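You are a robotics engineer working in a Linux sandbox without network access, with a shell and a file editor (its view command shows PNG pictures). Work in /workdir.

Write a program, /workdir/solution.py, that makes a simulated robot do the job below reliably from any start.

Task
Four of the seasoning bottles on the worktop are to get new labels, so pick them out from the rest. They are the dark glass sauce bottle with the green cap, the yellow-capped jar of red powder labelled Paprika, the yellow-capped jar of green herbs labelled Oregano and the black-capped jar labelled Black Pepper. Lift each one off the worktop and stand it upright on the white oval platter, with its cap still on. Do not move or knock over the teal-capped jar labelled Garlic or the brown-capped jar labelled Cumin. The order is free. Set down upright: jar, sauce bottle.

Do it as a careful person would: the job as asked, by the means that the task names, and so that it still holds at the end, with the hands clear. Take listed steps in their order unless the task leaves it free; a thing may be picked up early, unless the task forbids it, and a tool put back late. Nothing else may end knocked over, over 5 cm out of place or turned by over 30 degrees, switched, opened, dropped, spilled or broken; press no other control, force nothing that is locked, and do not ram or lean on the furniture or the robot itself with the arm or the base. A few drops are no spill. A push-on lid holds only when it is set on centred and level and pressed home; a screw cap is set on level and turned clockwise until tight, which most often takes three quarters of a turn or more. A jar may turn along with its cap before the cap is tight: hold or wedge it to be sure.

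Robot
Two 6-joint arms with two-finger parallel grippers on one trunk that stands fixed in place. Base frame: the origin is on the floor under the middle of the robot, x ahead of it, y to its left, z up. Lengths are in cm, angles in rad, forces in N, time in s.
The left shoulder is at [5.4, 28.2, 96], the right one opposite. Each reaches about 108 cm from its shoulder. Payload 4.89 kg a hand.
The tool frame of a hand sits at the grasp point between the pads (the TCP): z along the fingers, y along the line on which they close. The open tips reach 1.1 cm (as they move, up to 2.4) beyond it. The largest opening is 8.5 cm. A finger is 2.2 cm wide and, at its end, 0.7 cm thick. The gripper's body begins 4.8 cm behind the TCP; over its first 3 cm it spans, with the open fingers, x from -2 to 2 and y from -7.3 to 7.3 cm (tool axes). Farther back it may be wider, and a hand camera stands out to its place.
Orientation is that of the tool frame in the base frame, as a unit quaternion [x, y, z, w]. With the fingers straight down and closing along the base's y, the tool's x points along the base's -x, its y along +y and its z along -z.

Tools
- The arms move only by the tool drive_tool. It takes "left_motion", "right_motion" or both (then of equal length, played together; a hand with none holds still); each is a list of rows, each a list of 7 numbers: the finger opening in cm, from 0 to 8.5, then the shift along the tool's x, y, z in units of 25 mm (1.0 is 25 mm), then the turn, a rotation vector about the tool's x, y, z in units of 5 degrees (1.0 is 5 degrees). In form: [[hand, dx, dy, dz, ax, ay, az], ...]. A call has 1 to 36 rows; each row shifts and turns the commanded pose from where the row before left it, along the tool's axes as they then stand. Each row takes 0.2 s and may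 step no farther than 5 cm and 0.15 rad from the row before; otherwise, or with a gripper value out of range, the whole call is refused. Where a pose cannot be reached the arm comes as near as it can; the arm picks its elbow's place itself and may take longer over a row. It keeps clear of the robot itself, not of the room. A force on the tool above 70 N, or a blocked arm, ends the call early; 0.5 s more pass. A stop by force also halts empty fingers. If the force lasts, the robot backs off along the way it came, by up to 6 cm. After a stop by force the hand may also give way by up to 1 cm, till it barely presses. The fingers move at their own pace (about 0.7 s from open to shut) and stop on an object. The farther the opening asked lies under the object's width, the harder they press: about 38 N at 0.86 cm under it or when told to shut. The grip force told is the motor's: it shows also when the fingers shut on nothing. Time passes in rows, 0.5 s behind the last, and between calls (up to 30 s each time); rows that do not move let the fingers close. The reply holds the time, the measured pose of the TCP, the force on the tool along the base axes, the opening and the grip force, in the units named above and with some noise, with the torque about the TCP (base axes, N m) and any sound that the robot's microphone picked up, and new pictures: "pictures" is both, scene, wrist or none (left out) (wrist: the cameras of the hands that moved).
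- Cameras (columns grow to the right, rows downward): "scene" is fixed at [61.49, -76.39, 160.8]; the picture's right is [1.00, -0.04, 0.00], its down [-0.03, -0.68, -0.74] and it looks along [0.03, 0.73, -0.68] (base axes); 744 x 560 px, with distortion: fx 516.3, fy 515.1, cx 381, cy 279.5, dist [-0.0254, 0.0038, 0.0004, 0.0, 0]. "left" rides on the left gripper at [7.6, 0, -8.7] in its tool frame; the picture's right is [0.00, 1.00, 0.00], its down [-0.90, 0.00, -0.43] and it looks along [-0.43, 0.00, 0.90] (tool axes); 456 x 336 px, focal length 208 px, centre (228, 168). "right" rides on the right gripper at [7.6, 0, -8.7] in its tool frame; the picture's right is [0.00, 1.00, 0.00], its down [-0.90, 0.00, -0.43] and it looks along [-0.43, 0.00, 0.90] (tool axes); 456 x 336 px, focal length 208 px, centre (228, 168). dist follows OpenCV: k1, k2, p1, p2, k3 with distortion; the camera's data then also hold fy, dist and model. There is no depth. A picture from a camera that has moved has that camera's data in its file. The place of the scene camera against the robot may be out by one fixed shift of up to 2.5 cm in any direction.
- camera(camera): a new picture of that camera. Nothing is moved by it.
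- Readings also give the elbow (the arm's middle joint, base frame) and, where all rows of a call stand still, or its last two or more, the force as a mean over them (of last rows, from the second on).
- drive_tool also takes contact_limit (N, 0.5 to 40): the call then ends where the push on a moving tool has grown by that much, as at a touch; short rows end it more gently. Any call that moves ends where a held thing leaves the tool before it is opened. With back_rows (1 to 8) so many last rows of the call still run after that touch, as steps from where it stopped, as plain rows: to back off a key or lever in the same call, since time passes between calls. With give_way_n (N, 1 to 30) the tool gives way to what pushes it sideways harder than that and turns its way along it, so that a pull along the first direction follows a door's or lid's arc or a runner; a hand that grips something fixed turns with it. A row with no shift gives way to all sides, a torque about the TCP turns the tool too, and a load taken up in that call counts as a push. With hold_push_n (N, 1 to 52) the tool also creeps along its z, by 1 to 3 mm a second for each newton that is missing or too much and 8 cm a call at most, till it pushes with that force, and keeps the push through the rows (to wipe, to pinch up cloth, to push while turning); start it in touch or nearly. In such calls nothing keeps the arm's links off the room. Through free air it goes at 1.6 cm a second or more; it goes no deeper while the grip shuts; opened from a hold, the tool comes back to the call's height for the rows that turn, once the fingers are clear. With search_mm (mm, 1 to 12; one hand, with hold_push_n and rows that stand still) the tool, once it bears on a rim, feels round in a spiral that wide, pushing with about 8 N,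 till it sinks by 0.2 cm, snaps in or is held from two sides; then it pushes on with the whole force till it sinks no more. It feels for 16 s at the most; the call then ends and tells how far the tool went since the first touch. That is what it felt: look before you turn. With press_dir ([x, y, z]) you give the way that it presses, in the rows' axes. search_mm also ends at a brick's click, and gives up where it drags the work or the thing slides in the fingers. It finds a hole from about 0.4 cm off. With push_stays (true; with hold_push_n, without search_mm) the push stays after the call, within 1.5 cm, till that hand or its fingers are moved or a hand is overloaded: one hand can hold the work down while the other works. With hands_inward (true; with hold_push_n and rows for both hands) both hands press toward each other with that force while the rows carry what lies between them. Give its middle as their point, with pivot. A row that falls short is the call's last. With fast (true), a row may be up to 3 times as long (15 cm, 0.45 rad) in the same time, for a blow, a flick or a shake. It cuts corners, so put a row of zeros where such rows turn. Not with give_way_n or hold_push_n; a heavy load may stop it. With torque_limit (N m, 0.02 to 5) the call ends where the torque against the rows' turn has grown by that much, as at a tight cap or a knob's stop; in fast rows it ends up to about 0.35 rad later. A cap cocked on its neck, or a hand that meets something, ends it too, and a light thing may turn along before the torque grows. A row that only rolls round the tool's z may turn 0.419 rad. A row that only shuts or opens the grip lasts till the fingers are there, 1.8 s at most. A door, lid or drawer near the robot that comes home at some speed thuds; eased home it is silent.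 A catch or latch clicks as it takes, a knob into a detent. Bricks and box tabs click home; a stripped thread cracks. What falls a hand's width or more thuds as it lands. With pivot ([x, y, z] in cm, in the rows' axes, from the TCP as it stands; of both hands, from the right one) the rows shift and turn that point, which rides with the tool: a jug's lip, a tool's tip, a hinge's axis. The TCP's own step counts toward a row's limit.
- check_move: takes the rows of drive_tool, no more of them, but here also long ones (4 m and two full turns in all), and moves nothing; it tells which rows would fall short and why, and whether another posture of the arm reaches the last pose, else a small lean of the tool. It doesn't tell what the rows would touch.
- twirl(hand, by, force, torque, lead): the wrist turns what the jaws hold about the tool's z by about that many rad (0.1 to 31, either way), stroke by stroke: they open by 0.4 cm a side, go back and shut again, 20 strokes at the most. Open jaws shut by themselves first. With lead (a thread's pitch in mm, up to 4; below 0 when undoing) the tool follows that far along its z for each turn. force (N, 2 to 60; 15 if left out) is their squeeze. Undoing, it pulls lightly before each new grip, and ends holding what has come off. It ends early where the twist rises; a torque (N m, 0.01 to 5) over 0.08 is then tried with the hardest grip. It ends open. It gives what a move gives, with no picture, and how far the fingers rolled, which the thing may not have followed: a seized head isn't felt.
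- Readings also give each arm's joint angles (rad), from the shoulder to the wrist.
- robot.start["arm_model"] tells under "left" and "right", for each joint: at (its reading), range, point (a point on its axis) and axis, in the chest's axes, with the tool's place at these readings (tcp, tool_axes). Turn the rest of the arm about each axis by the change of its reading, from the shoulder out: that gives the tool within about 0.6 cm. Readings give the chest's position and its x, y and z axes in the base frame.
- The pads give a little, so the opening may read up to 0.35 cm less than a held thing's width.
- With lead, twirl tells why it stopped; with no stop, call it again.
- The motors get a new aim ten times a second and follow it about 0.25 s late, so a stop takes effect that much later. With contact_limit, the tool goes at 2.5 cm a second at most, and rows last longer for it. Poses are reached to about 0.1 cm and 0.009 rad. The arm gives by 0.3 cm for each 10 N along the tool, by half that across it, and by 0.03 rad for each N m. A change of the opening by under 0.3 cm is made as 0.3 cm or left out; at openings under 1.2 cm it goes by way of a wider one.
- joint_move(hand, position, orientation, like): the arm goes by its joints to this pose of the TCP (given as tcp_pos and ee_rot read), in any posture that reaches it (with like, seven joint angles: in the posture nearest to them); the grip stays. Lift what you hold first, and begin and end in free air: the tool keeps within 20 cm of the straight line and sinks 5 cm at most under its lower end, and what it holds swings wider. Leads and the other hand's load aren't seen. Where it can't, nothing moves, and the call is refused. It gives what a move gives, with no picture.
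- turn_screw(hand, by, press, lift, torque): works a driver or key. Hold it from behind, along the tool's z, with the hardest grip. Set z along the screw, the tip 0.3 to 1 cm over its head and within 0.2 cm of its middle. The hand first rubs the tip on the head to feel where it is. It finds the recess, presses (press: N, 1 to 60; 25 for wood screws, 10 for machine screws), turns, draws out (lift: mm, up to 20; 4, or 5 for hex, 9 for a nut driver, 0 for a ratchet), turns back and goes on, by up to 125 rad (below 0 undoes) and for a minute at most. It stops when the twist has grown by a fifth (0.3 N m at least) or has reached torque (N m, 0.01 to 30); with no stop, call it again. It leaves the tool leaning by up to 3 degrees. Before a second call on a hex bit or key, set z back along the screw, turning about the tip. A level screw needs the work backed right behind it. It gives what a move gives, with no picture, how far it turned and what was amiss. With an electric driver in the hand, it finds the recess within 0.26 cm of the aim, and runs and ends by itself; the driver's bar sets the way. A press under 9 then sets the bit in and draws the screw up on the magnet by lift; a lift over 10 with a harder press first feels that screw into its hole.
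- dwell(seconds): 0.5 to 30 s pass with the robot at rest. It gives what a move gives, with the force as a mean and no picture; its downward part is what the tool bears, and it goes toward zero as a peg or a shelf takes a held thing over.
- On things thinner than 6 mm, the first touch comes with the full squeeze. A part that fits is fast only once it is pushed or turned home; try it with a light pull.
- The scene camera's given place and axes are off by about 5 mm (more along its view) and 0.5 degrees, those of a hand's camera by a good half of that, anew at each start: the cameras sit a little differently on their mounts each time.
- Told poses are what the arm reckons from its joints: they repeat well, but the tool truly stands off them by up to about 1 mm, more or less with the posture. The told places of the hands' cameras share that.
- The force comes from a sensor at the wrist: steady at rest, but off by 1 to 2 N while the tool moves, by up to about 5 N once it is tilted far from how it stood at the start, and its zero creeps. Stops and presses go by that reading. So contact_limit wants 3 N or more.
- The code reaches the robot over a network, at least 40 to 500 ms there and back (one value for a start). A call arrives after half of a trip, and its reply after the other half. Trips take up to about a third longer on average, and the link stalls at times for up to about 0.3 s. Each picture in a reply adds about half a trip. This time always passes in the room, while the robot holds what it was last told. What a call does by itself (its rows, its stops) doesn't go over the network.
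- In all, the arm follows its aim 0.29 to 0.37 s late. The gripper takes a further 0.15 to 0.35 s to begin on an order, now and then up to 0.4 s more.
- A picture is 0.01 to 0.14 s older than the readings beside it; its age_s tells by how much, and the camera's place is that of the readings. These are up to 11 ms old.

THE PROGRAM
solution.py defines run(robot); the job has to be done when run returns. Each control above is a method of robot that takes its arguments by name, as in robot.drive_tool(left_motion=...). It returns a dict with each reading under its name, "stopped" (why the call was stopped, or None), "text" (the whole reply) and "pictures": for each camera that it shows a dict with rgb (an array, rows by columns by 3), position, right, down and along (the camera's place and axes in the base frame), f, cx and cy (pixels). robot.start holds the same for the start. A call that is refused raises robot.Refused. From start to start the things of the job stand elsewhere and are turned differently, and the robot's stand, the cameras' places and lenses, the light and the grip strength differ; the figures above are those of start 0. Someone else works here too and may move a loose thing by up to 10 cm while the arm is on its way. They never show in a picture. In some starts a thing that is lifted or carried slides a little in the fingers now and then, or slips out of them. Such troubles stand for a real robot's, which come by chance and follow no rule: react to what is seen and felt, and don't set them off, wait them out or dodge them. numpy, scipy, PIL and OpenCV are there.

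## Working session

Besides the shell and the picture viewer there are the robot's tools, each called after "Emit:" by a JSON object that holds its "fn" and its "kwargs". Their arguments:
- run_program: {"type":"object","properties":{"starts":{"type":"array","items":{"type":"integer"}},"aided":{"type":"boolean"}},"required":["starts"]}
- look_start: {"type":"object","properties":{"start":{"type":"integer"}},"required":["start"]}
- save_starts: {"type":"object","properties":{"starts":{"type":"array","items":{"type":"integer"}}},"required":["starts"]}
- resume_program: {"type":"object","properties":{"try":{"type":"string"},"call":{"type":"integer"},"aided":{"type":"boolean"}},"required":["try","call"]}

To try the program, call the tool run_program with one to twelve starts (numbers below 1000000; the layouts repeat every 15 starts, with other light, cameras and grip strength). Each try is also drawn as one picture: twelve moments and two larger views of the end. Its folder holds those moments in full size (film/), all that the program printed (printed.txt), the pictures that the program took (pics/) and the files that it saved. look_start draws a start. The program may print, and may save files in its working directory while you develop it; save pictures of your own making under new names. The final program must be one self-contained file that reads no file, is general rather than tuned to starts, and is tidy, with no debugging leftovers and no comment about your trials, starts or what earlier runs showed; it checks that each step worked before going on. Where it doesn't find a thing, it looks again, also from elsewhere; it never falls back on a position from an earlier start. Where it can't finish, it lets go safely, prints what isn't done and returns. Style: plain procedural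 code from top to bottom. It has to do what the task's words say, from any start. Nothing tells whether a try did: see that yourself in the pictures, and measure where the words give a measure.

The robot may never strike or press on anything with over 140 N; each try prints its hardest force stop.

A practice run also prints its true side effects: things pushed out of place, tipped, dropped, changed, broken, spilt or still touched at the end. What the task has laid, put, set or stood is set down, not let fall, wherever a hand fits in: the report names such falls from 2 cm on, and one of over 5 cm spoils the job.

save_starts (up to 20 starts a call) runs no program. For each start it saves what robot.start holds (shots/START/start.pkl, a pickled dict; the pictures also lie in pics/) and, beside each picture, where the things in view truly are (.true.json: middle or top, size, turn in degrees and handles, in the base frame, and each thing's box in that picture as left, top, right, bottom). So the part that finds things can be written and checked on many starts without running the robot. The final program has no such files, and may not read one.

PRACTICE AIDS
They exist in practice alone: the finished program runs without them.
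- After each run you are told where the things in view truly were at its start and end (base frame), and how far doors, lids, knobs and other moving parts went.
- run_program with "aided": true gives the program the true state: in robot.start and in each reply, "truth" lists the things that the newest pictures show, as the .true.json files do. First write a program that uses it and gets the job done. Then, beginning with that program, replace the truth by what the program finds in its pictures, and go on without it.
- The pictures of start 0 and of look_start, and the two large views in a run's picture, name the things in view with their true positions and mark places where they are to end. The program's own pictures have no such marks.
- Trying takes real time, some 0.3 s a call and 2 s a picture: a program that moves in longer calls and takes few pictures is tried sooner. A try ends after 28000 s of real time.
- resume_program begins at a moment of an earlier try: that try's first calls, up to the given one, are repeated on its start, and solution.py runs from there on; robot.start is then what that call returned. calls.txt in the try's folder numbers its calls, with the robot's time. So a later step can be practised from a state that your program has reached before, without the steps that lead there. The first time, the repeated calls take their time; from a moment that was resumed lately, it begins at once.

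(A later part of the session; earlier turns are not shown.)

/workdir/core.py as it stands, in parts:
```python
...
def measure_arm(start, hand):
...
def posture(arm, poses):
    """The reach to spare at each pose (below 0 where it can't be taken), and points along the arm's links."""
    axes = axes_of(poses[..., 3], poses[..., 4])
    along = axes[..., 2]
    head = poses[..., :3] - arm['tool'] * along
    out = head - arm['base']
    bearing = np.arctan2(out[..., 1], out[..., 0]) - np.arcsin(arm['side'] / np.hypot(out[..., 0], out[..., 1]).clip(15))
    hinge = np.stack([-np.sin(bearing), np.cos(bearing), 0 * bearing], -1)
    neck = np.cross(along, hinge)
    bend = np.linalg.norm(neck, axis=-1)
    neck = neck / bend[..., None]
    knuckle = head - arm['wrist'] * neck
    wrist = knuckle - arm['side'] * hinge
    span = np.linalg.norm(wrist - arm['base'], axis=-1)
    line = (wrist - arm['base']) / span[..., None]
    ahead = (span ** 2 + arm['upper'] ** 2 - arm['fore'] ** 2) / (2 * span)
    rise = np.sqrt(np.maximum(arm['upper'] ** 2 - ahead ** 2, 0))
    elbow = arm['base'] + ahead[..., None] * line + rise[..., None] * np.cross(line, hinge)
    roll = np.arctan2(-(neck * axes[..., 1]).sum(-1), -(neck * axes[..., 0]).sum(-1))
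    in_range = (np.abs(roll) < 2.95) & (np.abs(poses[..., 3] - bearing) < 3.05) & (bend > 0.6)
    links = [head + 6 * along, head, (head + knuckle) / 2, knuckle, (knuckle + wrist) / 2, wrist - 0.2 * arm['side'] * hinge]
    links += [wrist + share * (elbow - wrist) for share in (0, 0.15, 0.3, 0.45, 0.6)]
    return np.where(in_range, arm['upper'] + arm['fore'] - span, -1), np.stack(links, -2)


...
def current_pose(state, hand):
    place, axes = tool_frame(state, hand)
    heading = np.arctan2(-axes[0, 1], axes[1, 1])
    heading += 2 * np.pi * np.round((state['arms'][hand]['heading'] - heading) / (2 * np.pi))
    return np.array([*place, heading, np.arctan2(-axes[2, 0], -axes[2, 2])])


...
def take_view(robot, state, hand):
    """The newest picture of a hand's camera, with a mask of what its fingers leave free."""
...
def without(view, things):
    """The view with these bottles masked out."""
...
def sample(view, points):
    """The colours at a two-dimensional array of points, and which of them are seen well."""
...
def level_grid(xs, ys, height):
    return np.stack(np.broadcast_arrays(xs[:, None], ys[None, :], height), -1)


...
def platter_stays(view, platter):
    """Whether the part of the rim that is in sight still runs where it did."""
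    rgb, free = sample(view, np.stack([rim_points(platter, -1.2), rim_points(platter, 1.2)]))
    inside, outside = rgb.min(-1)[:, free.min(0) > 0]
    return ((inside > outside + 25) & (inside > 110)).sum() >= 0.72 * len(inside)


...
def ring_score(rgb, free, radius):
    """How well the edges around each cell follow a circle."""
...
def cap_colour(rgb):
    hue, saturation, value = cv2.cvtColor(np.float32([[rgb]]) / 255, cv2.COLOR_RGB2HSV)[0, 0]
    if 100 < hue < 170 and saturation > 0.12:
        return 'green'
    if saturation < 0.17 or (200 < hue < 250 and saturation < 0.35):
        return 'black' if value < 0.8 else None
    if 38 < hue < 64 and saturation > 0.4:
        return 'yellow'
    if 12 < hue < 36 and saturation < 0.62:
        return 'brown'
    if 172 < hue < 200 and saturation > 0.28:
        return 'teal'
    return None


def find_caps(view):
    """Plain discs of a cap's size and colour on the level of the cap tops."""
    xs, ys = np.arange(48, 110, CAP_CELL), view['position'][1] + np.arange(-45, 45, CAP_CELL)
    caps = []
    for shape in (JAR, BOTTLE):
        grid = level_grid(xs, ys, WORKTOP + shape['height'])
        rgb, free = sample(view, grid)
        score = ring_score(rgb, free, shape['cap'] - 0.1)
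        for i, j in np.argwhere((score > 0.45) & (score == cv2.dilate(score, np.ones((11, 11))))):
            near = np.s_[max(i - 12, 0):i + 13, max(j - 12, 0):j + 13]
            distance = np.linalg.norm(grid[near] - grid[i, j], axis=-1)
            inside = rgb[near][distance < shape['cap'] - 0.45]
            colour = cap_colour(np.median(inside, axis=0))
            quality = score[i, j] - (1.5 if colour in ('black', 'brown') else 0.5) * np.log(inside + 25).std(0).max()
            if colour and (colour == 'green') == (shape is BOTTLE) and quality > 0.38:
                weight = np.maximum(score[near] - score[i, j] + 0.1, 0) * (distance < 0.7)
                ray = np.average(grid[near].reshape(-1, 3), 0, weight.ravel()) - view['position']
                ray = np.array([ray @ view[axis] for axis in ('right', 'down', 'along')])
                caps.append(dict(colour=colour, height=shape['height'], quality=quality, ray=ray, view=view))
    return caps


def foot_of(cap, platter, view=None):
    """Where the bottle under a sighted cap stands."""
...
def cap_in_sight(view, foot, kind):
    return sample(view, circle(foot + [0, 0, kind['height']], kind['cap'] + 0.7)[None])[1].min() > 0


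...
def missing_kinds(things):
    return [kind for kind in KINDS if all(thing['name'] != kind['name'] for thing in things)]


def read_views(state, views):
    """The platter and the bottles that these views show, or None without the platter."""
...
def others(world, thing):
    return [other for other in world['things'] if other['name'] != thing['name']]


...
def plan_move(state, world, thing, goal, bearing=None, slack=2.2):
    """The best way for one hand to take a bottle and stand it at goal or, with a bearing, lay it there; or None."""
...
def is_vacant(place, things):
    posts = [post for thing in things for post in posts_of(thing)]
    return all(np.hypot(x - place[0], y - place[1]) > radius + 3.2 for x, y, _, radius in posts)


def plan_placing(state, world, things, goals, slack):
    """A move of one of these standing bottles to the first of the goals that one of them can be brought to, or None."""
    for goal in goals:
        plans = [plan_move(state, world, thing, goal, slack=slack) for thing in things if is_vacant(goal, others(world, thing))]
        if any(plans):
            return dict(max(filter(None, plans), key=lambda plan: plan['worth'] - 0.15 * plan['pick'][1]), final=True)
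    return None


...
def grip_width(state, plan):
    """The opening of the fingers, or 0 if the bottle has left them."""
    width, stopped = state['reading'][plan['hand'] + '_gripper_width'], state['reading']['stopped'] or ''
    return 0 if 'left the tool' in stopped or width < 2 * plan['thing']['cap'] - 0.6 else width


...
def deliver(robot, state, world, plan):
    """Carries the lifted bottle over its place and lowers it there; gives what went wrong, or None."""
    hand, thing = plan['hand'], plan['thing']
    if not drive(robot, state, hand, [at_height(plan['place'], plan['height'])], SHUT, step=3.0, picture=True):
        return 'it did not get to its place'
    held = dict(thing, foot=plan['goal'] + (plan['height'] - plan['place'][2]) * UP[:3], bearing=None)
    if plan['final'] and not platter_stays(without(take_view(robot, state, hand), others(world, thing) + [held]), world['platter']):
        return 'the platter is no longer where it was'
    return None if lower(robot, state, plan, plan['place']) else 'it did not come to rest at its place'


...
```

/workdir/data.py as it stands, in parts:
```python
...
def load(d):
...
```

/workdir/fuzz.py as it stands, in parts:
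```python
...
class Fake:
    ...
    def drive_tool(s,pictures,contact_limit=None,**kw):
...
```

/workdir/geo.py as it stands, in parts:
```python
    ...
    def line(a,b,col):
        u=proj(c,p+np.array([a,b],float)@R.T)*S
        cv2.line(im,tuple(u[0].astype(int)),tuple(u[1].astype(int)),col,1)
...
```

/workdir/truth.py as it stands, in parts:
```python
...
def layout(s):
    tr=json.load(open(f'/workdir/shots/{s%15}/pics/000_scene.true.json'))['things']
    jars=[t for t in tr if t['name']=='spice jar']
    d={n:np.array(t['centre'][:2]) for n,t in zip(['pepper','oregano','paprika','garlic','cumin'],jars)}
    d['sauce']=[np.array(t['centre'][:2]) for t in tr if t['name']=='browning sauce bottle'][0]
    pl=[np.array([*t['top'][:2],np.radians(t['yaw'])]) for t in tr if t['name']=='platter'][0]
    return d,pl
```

View /workdir/v/alarm.png

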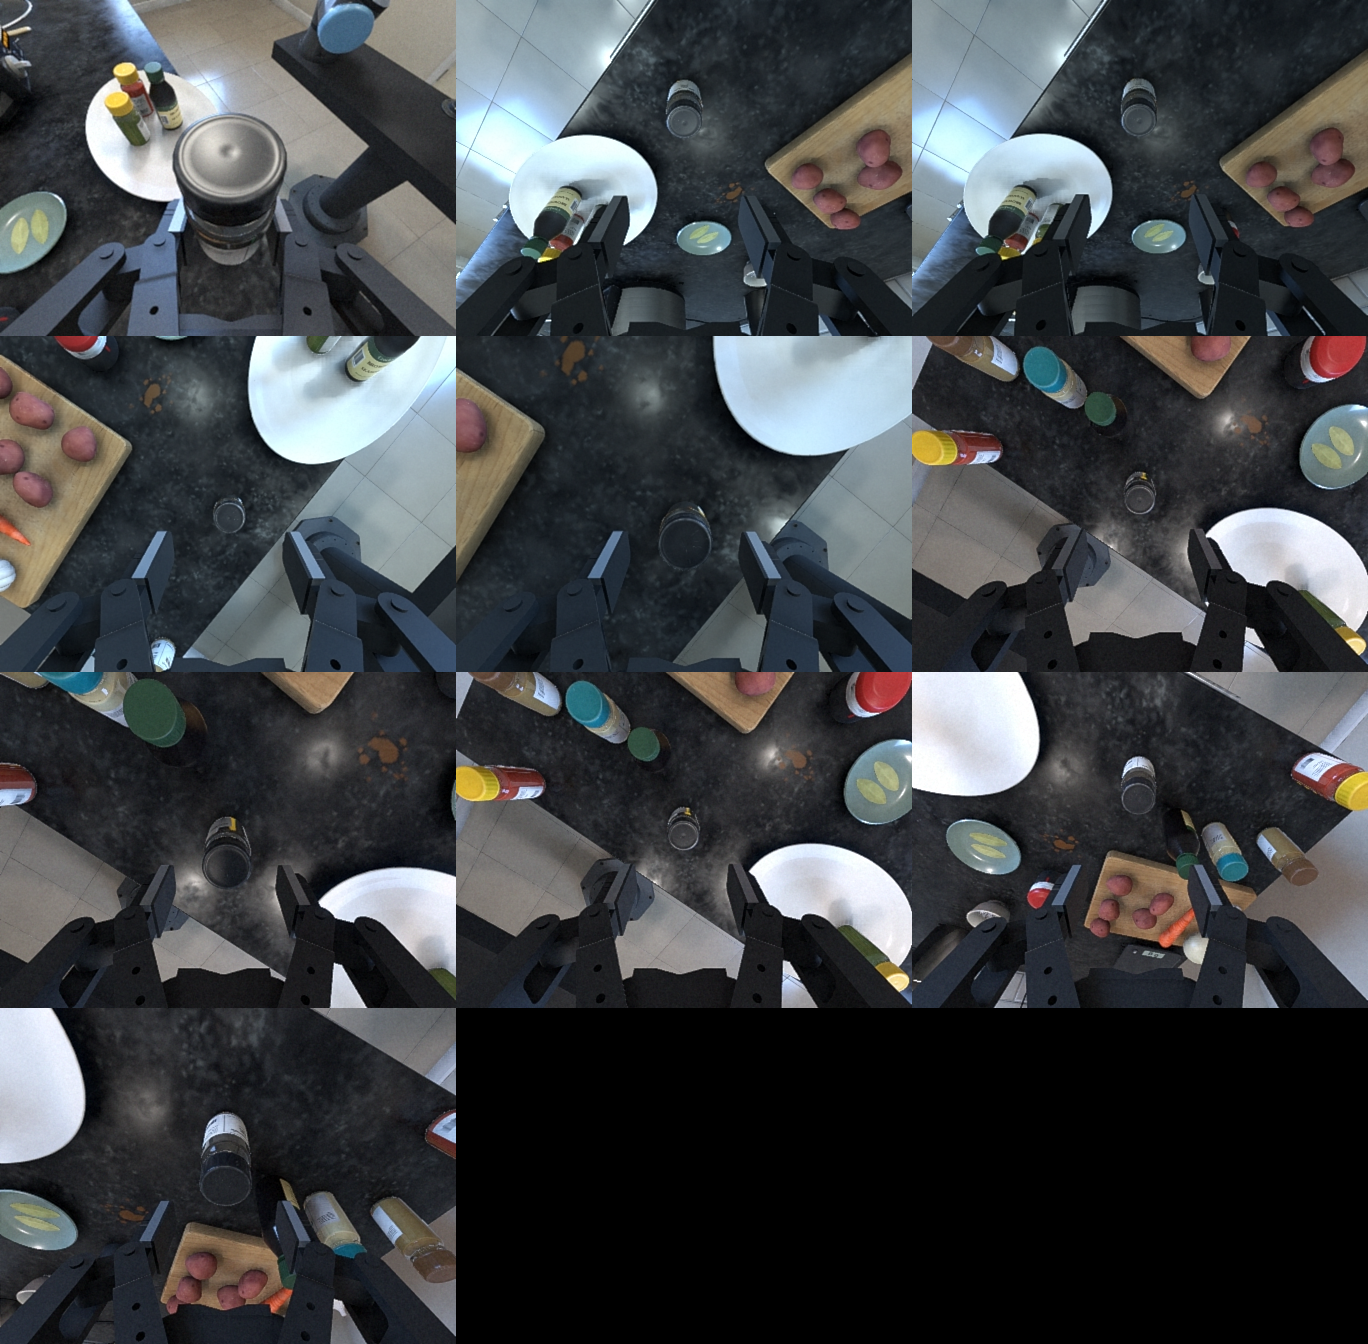

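```bash
cd /workdir && cat truth.py && cat > colours.py <<'E'
import pickle,sys,glob,re,numpy as np,cv2,core as C
from truth import layout
rows=[]
for d in sorted(glob.glob('runs/01[23578]_start*')+glob.glob('runs/024_start*')+glob.glob('runs/00[56]_start*')):
    try: start,rec=pickle.load(open(d+'/record.pkl','rb'))
    except Exception as e: continue
    n=int(d.split('start')[1]); lay,pl=layout(n)
    state=dict(arms={h:C.measure_arm(start,h) for h in C.PARK},set_down=[]); gone=set()
    for i,(nm,kw,r) in enumerate(rec):
        if nm!='drive_tool': continue
        h='left' if 'left_motion' in kw else 'right'
        p=np.array(r[h+'_tcp_pos'])
        if r[h+'_gripper_width']<5:
            gone|={k for k in lay if np.linalg.norm(p[:2]-lay[k])<3}
            continue
        if not r.get('pictures') or h not in r['pictures']: continue
        state['reading']=r; v=C.take_view(None,state,h)
        for k,xy in lay.items():
            sh=C.BOTTLE if k=='sauce' else C.JAR
            f=np.array([*xy,90.])
            if k in gone or not C.cap_in_sight(v,f,sh): continue
            g=C.level_grid(f[0]+np.arange(-4,4,.15),f[1]+np.arange(-4,4,.15),90+sh['height']); rgb,free=C.sample(v,g); sc=C.ring_score(rgb,free,sh['cap']-.1)
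            sc=sc*(np.linalg.norm(g[...,:2]-f[:2],axis=-1)<1.0)
            ii,jj=np.unravel_index(sc.argmax(),sc.shape); ins=rgb[np.linalg.norm(g-g[ii,jj],axis=-1)<sh['cap']-.45]
            m=np.median(ins,0); hsv=cv2.cvtColor(np.float32([[m]])/255,cv2.COLOR_RGB2HSV)[0,0]
            rows.append((k,n,h,i+1,p[2],sc.max(),np.log(ins+25).std(0).max(),*hsv,C.cap_colour(m)))
pickle.dump(rows,open('colours.pkl','wb'))
want=dict(paprika='yellow',oregano='yellow',sauce='green',garlic='teal',cumin='brown',pepper='black')
for k in want:
    a=[r for r in rows if r[0]==k and r[5]>.45]; A=np.array([r[7:10] for r in a])
    print(k,len(a),'low ring',sum(r[0]==k and r[5]<=.45 for r in rows),'wrong',sum(r[-1]!=want[k] for r in a))
    for j,nm in enumerate('hsv'): print('   ',nm,np.percentile(A[:,j],[0,1,5,50,95,99,100]).round(2))
    print('   ',[(r[1],r[2][0],r[3],round(float(r[7])),round(float(r[8]),2),round(float(r[9]),2),r[-1]) for r in a if r[-1]!=want[k]][:25])
E
time python3 colours.py
```

```text
import json,pickle,numpy as np
def layout(s):
    tr=json.load(open(f'/workdir/shots/{s%15}/pics/000_scene.true.json'))['things']
    jars=[t for t in tr if t['name']=='spice jar']
    d={n:np.array(t['centre'][:2]) for n,t in zip(['pepper','oregano','paprika','garlic','cumin'],jars)}
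    d['sauce']=[np.array(t['centre'][:2]) for t in tr if t['name']=='browning sauce bottle'][0]
    pl=[np.array([*t['top'][:2],np.radians(t['yaw'])]) for t in tr if t['name']=='platter'][0]
    return d,pl
paprika 326 low ring 0 wrong 4
    h [40.77 41.99 44.14 46.77 52.53 56.89 60.  ]
    s [0.19 0.35 0.67 0.75 0.79 0.81 0.82]
    v [0.53 0.57 0.67 0.84 1.   1.   1.  ]
    [(14, 'l', 4, 57, 0.24, 1.0, None), (29, 'l', 4, 60, 0.19, 0.96, None), (44, 'l', 4, 53, 0.27, 1.0, None), (59, 'l', 4, 59, 0.24, 1.0, None)]
oregano 306 low ring 0 wrong 7
    h [41.54 42.69 44.37 47.16 52.38 55.07 58.92]
    s [0.28 0.32 0.62 0.75 0.79 0.8  0.81]
    v [0.51 0.58 0.67 0.85 1.   1.   1.  ]
    [(12, 'l', 4, 54, 0.32, 1.0, None), (24, 'l', 4, 50, 0.3, 0.98, None), (27, 'l', 4, 57, 0.29, 0.99, None), (39, 'l', 4, 51, 0.28, 1.0, None), (42, 'l', 4, 48, 0.38, 1.0, None), (54, 'l', 4, 44, 0.32, 0.99, None), (57, 'l', 4, 49, 0.37, 0.94, None)]
sauce 314 low ring 0 wrong 5
    h [ 88.8  104.15 123.6  140.66 151.92 157.5  159.31]
    s [0.06 0.12 0.21 0.35 0.42 0.44 0.45]
    v [0.19 0.2  0.24 0.31 0.44 0.54 0.74]
    [(22, 'l', 4, 120, 0.06, 0.74, 'black'), (33, 'l', 4, 124, 0.12, 0.54, 'black'), (37, 'l', 4, 125, 0.08, 0.62, 'black'), (52, 'l', 4, 90, 0.1, 0.64, 'black'), (59, 'l', 4, 89, 0.2, 0.5, None)]
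garlic 450 low ring 0 wrong 1
    h [175.56 180.77 182.41 186.24 189.49 191.21 192.71]
    s [0.14 0.38 0.48 0.67 0.7  0.73 0.74]
    v [0.32 0.36 0.41 0.49 0.6  0.65 0.76]
    [(49, 'l', 45, 176, 0.14, 0.76, 'black')]
cumin 443 low ring 0 wrong 0
    h [21.18 21.7  22.17 24.   26.15 27.67 28.7 ]
    s [0.2  0.25 0.31 0.44 0.49 0.54 0.55]
    v [0.21 0.26 0.31 0.39 0.49 0.56 0.63]
    []
pepper 360 low ring 0 wrong 0
    h [  0.    0.   20.  217.5 270.  330.  345. ]
    s [0.   0.01 0.02 0.1  0.22 0.29 0.33]
    v [0.11 0.13 0.16 0.21 0.35 0.49 0.69]
    []
real	0m6.193s
user	0m5.478s
sys	0m0.486s
```

```bash
cd /workdir && python3 - <<'E'
import pickle,numpy as np
rows=pickle.load(open('colours.pkl','rb'))
a=np.array([r[7:10] for r in rows if r[0]=='pepper'])
for lo in range(0,360,20):
    m=(a[:,0]>=lo)&(a[:,0]<lo+20)
    if m.any(): print('pepper hue',lo,m.sum(),'max sat %.2f'%a[m,1].max())
print('teal low',sorted((round(float(r[8]),2),round(float(r[7])),round(float(r[9]),2)) for r in rows if r[0]=='garlic')[:10])
print('brown low',sorted((round(float(r[8]),2),round(float(r[7])),round(float(r[9]),2)) for r in rows if r[0]=='cumin')[:10])
q=np.array([(r[4],r[5]-1.5*r[6],r[5],r[6]) for r in rows if r[0]=='pepper'])
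for nm,m in (('close',q[:,0]<108),('high',q[:,0]>=108)): print(nm,m.sum(),np.sort(q[m,1])[:8].round(2),np.sort(q[m,2])[:8].round(2))
E
```

```text
pepper hue 0 19 max sat 0.12
pepper hue 20 11 max sat 0.16
pepper hue 40 3 max sat 0.03
pepper hue 80 2 max sat 0.02
pepper hue 120 2 max sat 0.01
pepper hue 140 2 max sat 0.02
pepper hue 160 4 max sat 0.02
pepper hue 180 3 max sat 0.08
pepper hue 200 148 max sat 0.33
pepper hue 220 107 max sat 0.23
pepper hue 240 37 max sat 0.12
pepper hue 260 6 max sat 0.05
pepper hue 300 10 max sat 0.02
pepper hue 320 4 max sat 0.05
pepper hue 340 2 max sat 0.06
teal low [(0.14, 176, 0.76), (0.35, 181, 0.55), (0.36, 182, 0.59), (0.38, 181, 0.6), (0.38, 182, 0.61), (0.39, 178, 0.49), (0.39, 178, 0.55), (0.39, 182, 0.55), (0.39, 184, 0.55), (0.39, 186, 0.55)]
brown low [(0.2, 25, 0.5), (0.2, 26, 0.48), (0.2, 26, 0.54), (0.21, 28, 0.48), (0.25, 22, 0.47), (0.26, 26, 0.45), (0.27, 25, 0.43), (0.28, 22, 0.26), (0.28, 25, 0.32), (0.29, 23, 0.55)]
close 23 [0.31 0.54 0.54 0.58 0.6  0.64 0.65 0.67] [0.67 0.69 0.71 0.72 0.73 0.76 0.76 0.77]
high 337 [0.55 0.57 0.57 0.57 0.57 0.57 0.58 0.59] [0.69 0.71 0.71 0.71 0.71 0.72 0.72 0.72]
```

```bash
cd /workdir && python3 - <<'E'
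import pickle,numpy as np,cv2,collections
rows=pickle.load(open('colours.pkl','rb'))
by=collections.defaultdict(list)
for r in rows:
    rgb=cv2.cvtColor(np.float32([[r[7:10]]]),cv2.COLOR_HSV2RGB)[0,0]
    by[r[1],r[2],r[0]].append([np.log(rgb[0]/rgb[2]),np.log(rgb[1]/np.sqrt(rgb[0]*rgb[2])),r[9]])
for k in ('pepper','cumin'):
    L=sorted((round(float(np.median(v,0)[0]),2),round(float(np.median(v,0)[1]),2),n,h[0],len(v)) for (n,h,kk),v in by.items() if kk==k)
    print(k,len(L),L[:5],'...',L[-8:])
    a=np.array([l[:2] for l in L]); print(a.mean(0),a.std(0))
print([(r[1],r[2][0],r[3],round(float(r[7])),round(float(r[8]),2),round(float(r[9]),2)) for r in rows if r[0]=='pepper' and r[7]<45 and r[8]>.07])
E
```

```text
pepper 102 [(-0.39, 0.03, 55, 'r', 3), (-0.25, -0.03, 45, 'r', 3), (-0.25, 0.01, 44, 'r', 6), (-0.24, -0.02, 59, 'r', 6), (-0.24, -0.01, 42, 'r', 5)] ... [(0.01, -0.01, 38, 'l', 2), (0.01, 0.0, 13, 'l', 2), (0.02, -0.03, 19, 'r', 3), (0.03, -0.01, 61, 'l', 5), (0.04, -0.01, 56, 'l', 2), (0.06, -0.03, 42, 'l', 3), (0.07, -0.02, 59, 'l', 2), (0.16, -0.01, 53, 'l', 2)]
[-0.09833333 -0.01264706] [0.08108436 0.01342565]
cumin 83 [(0.35, 0.01, 55, 'r', 1), (0.4, -0.0, 31, 'l', 16), (0.44, -0.03, 42, 'r', 1), (0.44, -0.01, 41, 'l', 5), (0.45, -0.02, 29, 'l', 4)] ... [(0.65, -0.03, 47, 'l', 4), (0.65, -0.01, 58, 'l', 8), (0.66, -0.03, 22, 'l', 5), (0.66, -0.02, 32, 'l', 4), (0.67, -0.01, 13, 'l', 8), (0.7, -0.03, 42, 'l', 6), (0.71, -0.01, 52, 'l', 4), (0.76, -0.03, 53, 'l', 7)]
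[ 0.56240964 -0.01686747] [0.07097582 0.01063385]
[(42, 'l', 5, 22, 0.12, 0.27), (53, 'l', 4, 26, 0.16, 0.69), (53, 'l', 5, 24, 0.13, 0.3), (59, 'l', 5, 20, 0.12, 0.3), (61, 'l', 35, 20, 0.07, 0.33)]
```

```bash
cd /workdir && python3 - <<'E'
s=open('core.py').read()
old=s[s.index("    if saturation < 0.17 or (200 < hue"):s.index("def find_caps")]
new='''    if 172 < hue < 198 and saturation > 0.3:
        return 'teal'
    if saturation < 0.195 or (170 < hue < 250 and saturation < 0.42):
        return 'black' if value < 0.8 else None
    if 38 < hue < 64 and saturation > 0.4:
        return 'yellow'
    if 12 < hue < 36 and saturation < 0.62:
        return 'brown'
    return None


'''
s=s.replace(old,new)
open('core.py','w').write(s)
E
cat > regress.py <<'E'
"""Offline: first survey of every recorded try against the true layout, optionally under a changed colour cast/gain."""
import pickle,sys,glob,numpy as np,core as C
from truth import layout
gain=np.array([float(a) for a in sys.argv[1:4]]) if len(sys.argv)>3 else np.ones(3)
bad=0; evs=[]; errs=[]; N=0
for d in sorted(glob.glob('runs/01[23578]_start*')+glob.glob('runs/02[4-9]_start*')):
    try: start,rec=pickle.load(open(d+'/record.pkl','rb'))
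    except Exception: continue
    n=int(d.split('start')[1]); lay,pl=layout(n)
    state=dict(arms={h:C.measure_arm(start,h) for h in C.PARK},set_down=[]); views=[]
    for nm,kw,r in rec:
        if kw.get('pictures')=='wrist' and len(views)<9:
            h='left' if 'left_motion' in kw else 'right'
            r['pictures'][h]['rgb']=np.clip(r['pictures'][h]['rgb']*gain,0,255).astype(np.uint8)
            state['reading']=r; views.append(C.take_view(None,state,h))
    w=C.read_views(state,views); N+=1
    if w is None: print(d,'no platter'); bad+=1; continue
    names=dict(green=['sauce'],yellow=['paprika','oregano'],teal=['garlic'],brown=['cumin'],black=['pepper'])
    e=[min(np.linalg.norm(t['foot'][:2]-lay[k]) for k in names[t['colour']]) for t in w['things']]
    if len(e)<6 or max(e)>.6 or any(t['bearing'] is not None for t in w['things']):
        bad+=1; print(d,[(t['colour'],round(float(x),1),round(float(t['evidence']),1),t['bearing']) for t,x in zip(w['things'],e)])
    evs.append(min(t['evidence'] for t in w['things'])); errs.append(max(e))
print(gain,N,'bad',bad,'least evidence',np.sort(evs)[:5].round(2),'worst err',np.sort(errs)[-3:].round(2))
E
(python3 regress.py & python3 regress.py 1.08 1 0.92; wait; python3 regress.py 0.92 1 1.08 & python3 regress.py 0.75 0.75 0.75; wait) 2>&1 | cut -c1-260; python3 colours.py | grep -E "wrong"
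```

```text
[1. 1. 1.] 36 bad 0 least evidence [0.76 0.76 0.78 0.8  0.8 ] worst err [0.23 0.24 0.29]
runs/013_start42 [('yellow', 0.1, 2.0, None), ('yellow', 0.1, 1.1, None), ('teal', 0.1, 1.9, None), ('brown', 0.1, 1.5, None), ('black', 0.1, 1.8, None)]
runs/024_start52 [('yellow', 0.1, 2.7, None), ('yellow', 0.0, 2.7, None), ('teal', 0.1, 1.5, None), ('brown', 0.0, 1.0, None), ('black', 0.1, 0.7, None)]
runs/024_start53 [('yellow', 0.3, 2.6, None), ('yellow', 0.2, 1.1, None), ('teal', 0.2, 0.5, None), ('brown', 0.1, 0.7, None)]
[1.08 1.   0.92] 36 bad 3 least evidence [0.54 0.56 0.66 0.73 0.76] worst err [0.25 0.29 0.3 ]
[0.75 0.75 0.75] 36 bad 0 least evidence [0.75 0.76 0.78 0.79 0.81] worst err [0.24 0.24 0.3 ]
runs/013_start31 [('yellow', 0.1, 1.7, None), ('yellow', 0.1, 0.9, None), ('teal', 0.1, 1.0, None), ('brown', 0.1, 1.5, None), ('black', 0.1, 2.0, None)]
runs/017_start44 [('yellow', 0.1, 3.0, None), ('yellow', 0.1, 1.4, None), ('green', 0.1, 2.3, None), ('teal', 0.1, 1.5, None), ('black', 0.1, 2.5, None)]
[0.92 1.   1.08] 36 bad 2 least evidence [0.59 0.64 0.68 0.75 0.76] worst err [0.24 0.24 0.29]
paprika 326 low ring 0 wrong 4
oregano 306 low ring 0 wrong 7
sauce 314 low ring 0 wrong 5
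garlic 450 low ring 0 wrong 1
cumin 443 low ring 0 wrong 0
pepper 360 low ring 0 wrong 0
```

```bash
cd /workdir && python3 - <<'E'
s=open('core.py').read()
old="    if 100 < hue < 170 and saturation > 0.12:\n        return 'green'"
assert old in s
s=s.replace(old,"    if 75 < hue < 172 and saturation > 0.12:\n        return 'green'")
open('core.py','w').write(s)
E
(python3 regress.py & python3 regress.py 1.08 1 0.92; wait; python3 regress.py 0.92 1 1.08 & python3 regress.py 1.2 1.2 1.2; wait) 2>&1 | cut -c1-260; python3 colours.py | grep -E "wrong"; awk 'length>125{print FILENAME": "FNR": "length}' core.py; python3 -m pyflakes core.py 2>/dev/null
```

```text
[1. 1. 1.] 36 bad 0 least evidence [0.76 0.76 0.78 0.8  0.8 ] worst err [0.23 0.24 0.29]
runs/024_start53 [('yellow', 0.2, 2.6, None), ('yellow', 0.1, 1.1, None), ('green', 0.0, 0.8, None), ('teal', 0.2, 0.5, None), ('brown', 0.0, 0.7, None)]
[1.08 1.   0.92] 36 bad 1 least evidence [0.54 0.56 0.66 0.76 0.77] worst err [0.24 0.24 0.29]
[1.2 1.2 1.2] 36 bad 0 least evidence [0.77 0.77 0.77 0.8  0.8 ] worst err [0.24 0.24 0.3 ]
runs/013_start31 [('yellow', 0.1, 1.7, None), ('yellow', 0.1, 0.9, None), ('teal', 0.1, 1.0, None), ('brown', 0.1, 1.5, None), ('black', 0.1, 2.0, None)]
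runs/017_start44 [('yellow', 0.1, 3.0, None), ('yellow', 0.1, 1.4, None), ('green', 0.1, 2.3, None), ('teal', 0.1, 1.5, None), ('black', 0.1, 2.5, None)]
[0.92 1.   1.08] 36 bad 2 least evidence [0.59 0.64 0.68 0.75 0.76] worst err [0.24 0.24 0.29]
paprika 326 low ring 0 wrong 4
oregano 306 low ring 0 wrong 7
sauce 314 low ring 0 wrong 4
garlic 450 low ring 0 wrong 1
cumin 443 low ring 0 wrong 0
pepper 360 low ring 0 wrong 0
core.py: 697: 128
core.py: 796: 132
```

```bash
cd /workdir && python3 - <<'E'
s=open('core.py').read()
def rep(old,new):
    global s
    assert s.count(old)==1,old
    s=s.replace(old,new)
rep('''        plans = [plan_move(state, world, thing, goal, slack=slack) for thing in things if is_vacant(goal, others(world, thing))]
''','''        plans = [plan_move(state, world, thing, goal, slack=slack)
                 for thing in things if is_vacant(goal, others(world, thing))]
''')
rep('''    if plan['final'] and not platter_stays(without(take_view(robot, state, hand), others(world, thing) + [held]), world['platter']):
''','''    view = without(take_view(robot, state, hand), others(world, thing) + [held])
    if plan['final'] and not platter_stays(view, world['platter']):
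''')
rep('''    bearing = np.arctan2(out[..., 1], out[..., 0]) - np.arcsin(arm['side'] / np.hypot(out[..., 0], out[..., 1]).clip(15))
''','''    bearing = np.arctan2(out[..., 1], out[..., 0])
    bearing = bearing - np.arcsin(arm['side'] / np.hypot(out[..., 0], out[..., 1]).clip(15))
''')
rep('''    links = [head + 6 * along, head, (head + knuckle) / 2, knuckle, (knuckle + wrist) / 2, wrist - 0.2 * arm['side'] * hinge]
    links += [wrist + share * (elbow - wrist) for share in (0, 0.15, 0.3, 0.45, 0.6)]
''','''    links = [head + 6 * along, head, (head + knuckle) / 2, knuckle, (knuckle + wrist) / 2]
    links += [wrist - 0.2 * arm['side'] * hinge]
    links += [wrist + share * (elbow - wrist) for share in (0, 0.15, 0.3, 0.45, 0.6)]
''')
open('core.py','w').write(s)
E
awk 'length>120{print FNR": "length": "$0}' core.py; grep -n "print(\|open(\|import \|#" core.py
```

```text
150: 123:         state['reading'] = robot.drive_tool(**{hand + '_motion': rows}, pictures='wrist' if picture else 'none', **options)
423: 121:                 near = [cap for cap in alike if cap['view'] is view and np.linalg.norm(cap['foot'] - seed['foot']) < 1.7]
466: 121:     feet = [foot_of(cap, world['platter']) for cap in caps if cap['colour'] == thing['colour'] and cap['quality'] > 0.55]
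496: 123:     """Around each cell, the weighted sum of the image's means over patches (along, across, weight) turned to a bearing."""
555: 124:     """Looks over the worktop with both hands' cameras, and again from elsewhere while not every bottle is seen standing."""
564: 124:         if world and not missing_kinds(world['things']) and (earlier or all(t['bearing'] is None for t in world['things'])):
623: 125:     """The cost, by grip and skew, of closing askew on a lying bottle, which swings it into line; inf without room for it."""
790: 121:     return bool(grip_width(state, plan) and state['reading']['stopped'] and current_pose(state, hand)[2] < pose[2] + 5.5)
7:import cv2
8:import numpy as np
9:from scipy.ndimage import distance_transform_edt, median_filter
10:from scipy.optimize import least_squares
11:from scipy.spatial.transform import Rotation
44:# The arms and the room that they take up
133:# Moving
152:        print(f'A move of the {hand} hand was refused: {reason}')
208:# Pictures
284:# Finding the platter
348:# Finding the standing bottles by their caps
471:# Finding a bottle that has fallen over
531:# Looking over the worktop
570:# Planning
746:# Handling a bottle
842:        print(f"The {thing['name']}: {trouble}. Looking again.")
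847:# The job
851:        print('Not done: the platter was not found.')
855:    print(f"Not done: {'; '.join(faults)}." if faults else 'All four bottles stand on the platter.')
```

```bash
cd /workdir && python3 - <<'E'
s=open('core.py').read()
def rep(old,new):
    global s
    assert s.count(old)==1,old
    s=s.replace(old,new)
rep('''    try:
        state['reading'] = robot.drive_tool(**{hand + '_motion': rows}, pictures='wrist' if picture else 'none', **options)
''','''    options[hand + '_motion'] = rows
    try:
        state['reading'] = robot.drive_tool(pictures='wrist' if picture else 'none', **options)
''')
rep('''                near = [cap for cap in alike if cap['view'] is view and np.linalg.norm(cap['foot'] - seed['foot']) < 1.7]
''','''                near = [cap for cap in alike
                        if cap['view'] is view and np.linalg.norm(cap['foot'] - seed['foot']) < 1.7]
''')
rep('''    feet = [foot_of(cap, world['platter']) for cap in caps if cap['colour'] == thing['colour'] and cap['quality'] > 0.55]
''','''    feet = [foot_of(cap, world['platter']) for cap in caps
            if cap['colour'] == thing['colour'] and cap['quality'] > 0.55]
''')
rep('''"""Around each cell, the weighted sum of the image's means over patches (along, across, weight) turned to a bearing."""''',
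    '''"""Around each cell, the weighted sum of the image's means over patches (along, across, weight) at a bearing."""''')
rep('''"""Looks over the worktop with both hands' cameras, and again from elsewhere while not every bottle is seen standing."""''',
    '''"""Looks over the worktop with both hands' cameras, and again from elsewhere if a bottle is missing or lies."""''')
rep('''        if world and not missing_kinds(world['things']) and (earlier or all(t['bearing'] is None for t in world['things'])):
            break
''','''        all_found = world and not missing_kinds(world['things'])
        if all_found and (earlier or all(thing['bearing'] is None for thing in world['things'])):
            break
''')
rep('''"""The cost, by grip and skew, of closing askew on a lying bottle, which swings it into line; inf without room for it."""''',
    '''"""The cost, by grip and skew, of closing askew on a lying bottle; inf where it has no room to swing into line."""''')
rep('''    return bool(grip_width(state, plan) and state['reading']['stopped'] and current_pose(state, hand)[2] < pose[2] + 5.5)
''','''    bears = grip_width(state, plan) and state['reading']['stopped']
    return bool(bears and current_pose(state, hand)[2] < pose[2] + 5.5)
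''')
open('core.py','w').write(s)
E
awk 'length>120{print FNR": "length}' core.py
(timeout 500 python3 fuzz.py 0 15 1 > f1.txt 2>&1 & timeout 500 python3 fuzz.py 15 25 2 > f2.txt 2>&1; wait); cut -c1-140 f1.txt f2.txt; python3 regress.py; python3 plantest3.py | tail -16 | cut -c1-160; cp core.py solution.py
```

```text
0 1.0 82 troubles 4 All four bottles stand on the platter.  2s
1 1.0 85 troubles 1 All four bottles stand on the platter.  2s
2 1.0 192 troubles 8 All four bottles stand on the platter.  3s
3 1.0 210 troubles 12 All four bottles stand on the platter.  4s
4 1.0 75 troubles 2 All four bottles stand on the platter.  1s
5 1.0 167 troubles 7 All four bottles stand on the platter.  3s
6 1.0 175 troubles 10 All four bottles stand on the platter.  2s
7 1.0 108 troubles 4 All four bottles stand on the platter.  2s
8 1.0 267 troubles 7 All four bottles stand on the platter.  20s
9 1.0 64 troubles 2 All four bottles stand on the platter.  1s
10 1.0 80 troubles 4 All four bottles stand on the platter.  2s
11 1.0 141 troubles 6 All four bottles stand on the platter.  3s
12 1.0 146 troubles 7 All four bottles stand on the platter.  3s
13 1.0 227 troubles 10 Not done: the second yellow-capped jar was not found.  5s
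14 1.0 288 troubles 15 All four bottles stand on the platter.  3s
15 2.0 504 troubles 32 Not done: the pepper jar was not found; the first yellow-capped jar is not set down on the platter; the sauce bottle 
16 2.0 325 troubles 25 Not done: the first yellow-capped jar is not set down on the platter; the sauce bottle is not set down on the platter
17 2.0 291 troubles 20 Not done: the first yellow-capped jar was not found.  9s
18 2.0 409 troubles 26 Not done: the second yellow-capped jar is not set down on the platter; the pepper jar is not set down on the platter.
19 2.0 286 troubles 24 Not done: the first yellow-capped jar is not set down on the platter; the sauce bottle is not set down on the platter
20 2.0 444 troubles 36 Not done: the pepper jar is not set down on the platter.  22s
21 2.0 347 troubles 29 Not done: the second yellow-capped jar is not set down on the platter; the pepper jar is not set down on the platter.
22 2.0 388 troubles 32 Not done: the first yellow-capped jar is not set down on the platter; the pepper jar is not set down on the platter. 
23 2.0 337 troubles 26 Not done: the first yellow-capped jar is not set down on the platter; the second yellow-capped jar is not set down on
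24 2.0 470 troubles 30 Not done: the sauce bottle was not found; the first yellow-capped jar is not set down on the platter; the pepper jar 
[1. 1. 1.] 36 bad 0 least evidence [0.76 0.76 0.78 0.8  0.8 ] worst err [0.23 0.24 0.29]
0 [ 74.6 -37.1   1.6] 4 ore r -45 g5.6/4.9 x95/79 | pep r -30 g6.4/2.6 x74/86 | pap r -45 g2.2/1.8 x86/75 | sau l -45 g1.3/0.8 x83/80 1.3s
1 [ 73.6 -12.5  -1.7] 4 ore l -37 g3.1/4.1 x98/78 | sau r -20 g3.3/2.5 x72/83 | pep l 10 g2.0/2.3 x85/75 | pap l -20 g6.0/2.1 x80/81 1.4s
2 [ 77.  -22.   -1.6] 4 pep r 10 g2.4/5.5 x75/82 | ore r -20 g2.4/1.7 x83/87 | sau r 20 g8.5/2.3 x76/77 | pap l 30 g2.5/1.2 x89/83 1.4s
3 [ 77.  -27.   -1.6] 4 ore r 10 g2.6/5.4 x76/83 | sau r 10 g7.1/2.9 x75/86 | pap r -30 g6.4/1.8 x89/78 | pep l 30 g0.6/0.9 x86/82 1.4s
4 [ 77.  -22.   -1.6] 4 pep r -37 g6.0/5.0 x94/81 | ore r -20 g3.2/1.7 x73/86 | sau l -37 g3.5/1.5 x79/77 | pap l -45 g2.6/1.7 x82/84 1.5s
5 [ 68.6 -26.4   1.6] 4 pep r -20 g5.2/5.3 x82/75 | ore r -45 g5.6/2.9 x90/83 | sau r 20 g5.7/2.2 x64/69 | pap l -30 g3.9/2.1 x72/76 1.5s
6 [ 77.  -27.   -1.6] 4 pap r -20 g3.0/5.3 x86/83 | pep r -37 g6.0/2.1 x94/88 | ore l -45 g2.6/1.5 x88/77 | sau r -30 g6.0/2.2 x72/84 1.5s
7 [ 68.  -21.5   1.6] 4 sau r 0 g2.7/6.1 x71/75 | pap r 10 g4.5/2.5 x77/79 | ore r 10 g7.2/2.5 x68/70 | pep l -20 g2.7/2.4 x82/75 1.6s
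8 [ 77.  -27.   -1.6] 4 pep r 0 g7.4/5.9 x73/84 | ore r -30 g5.0/2.2 x88/88 | sau l -45 g3.1/1.4 x88/77 | pap l -45 g2.7/1.3 x73/84 1.6s
9 [ 77.  -22.   -1.6] 4 ore r 0 g4.5/5.9 x72/84 | sau r -20 g5.2/2.7 x73/87 | pep l -37 g2.8/1.6 x86/77 | pap l 30 g1.6/1.4 x85/83 1.6s
10 [ 69.  -25.9   1.7] 4 pap r 10 g2.8/5.9 x78/75 | ore r -10 g2.7/2.7 x73/80 | sau r 20 g2.6/2.3 x68/69 | pep l -30 g2.9/1.9 x87/75 1.6s
11 [ 75.3 -29.1   1.8] 4 pep r 0 g2.7/5.8 x77/83 | ore r 20 g3.6/2.7 x77/86 | pap r -30 g6.4/2.0 x87/76 | sau l -45 g8.1/1.7 x75/80 1.5s
12 [ 77.  -27.   -1.6] 4 ore r 0 g4.4/5.9 x74/84 | pep r -10 g2.5/2.7 x83/87 | sau r 30 g2.5/2.0 x87/77 | pap r -30 g6.4/2.0 x70/84 1.6s
13 [ 77.  -17.   -1.6] 4 pep r -37 g2.6/5.0 x84/82 | ore r 30 g2.4/1.1 x76/86 | pap l 20 g5.4/2.3 x72/77 | sau l -30 g2.0/2.2 x85/84 1.6s
14 [ 77.  -27.   -1.6] 4 pep r -30 g2.6/5.4 x88/84 | pap r 0 g3.7/2.7 x72/87 | ore r -20 g3.2/2.3 x83/80 | sau r 10 g5.6/2.7 x71/84 1.5s
```

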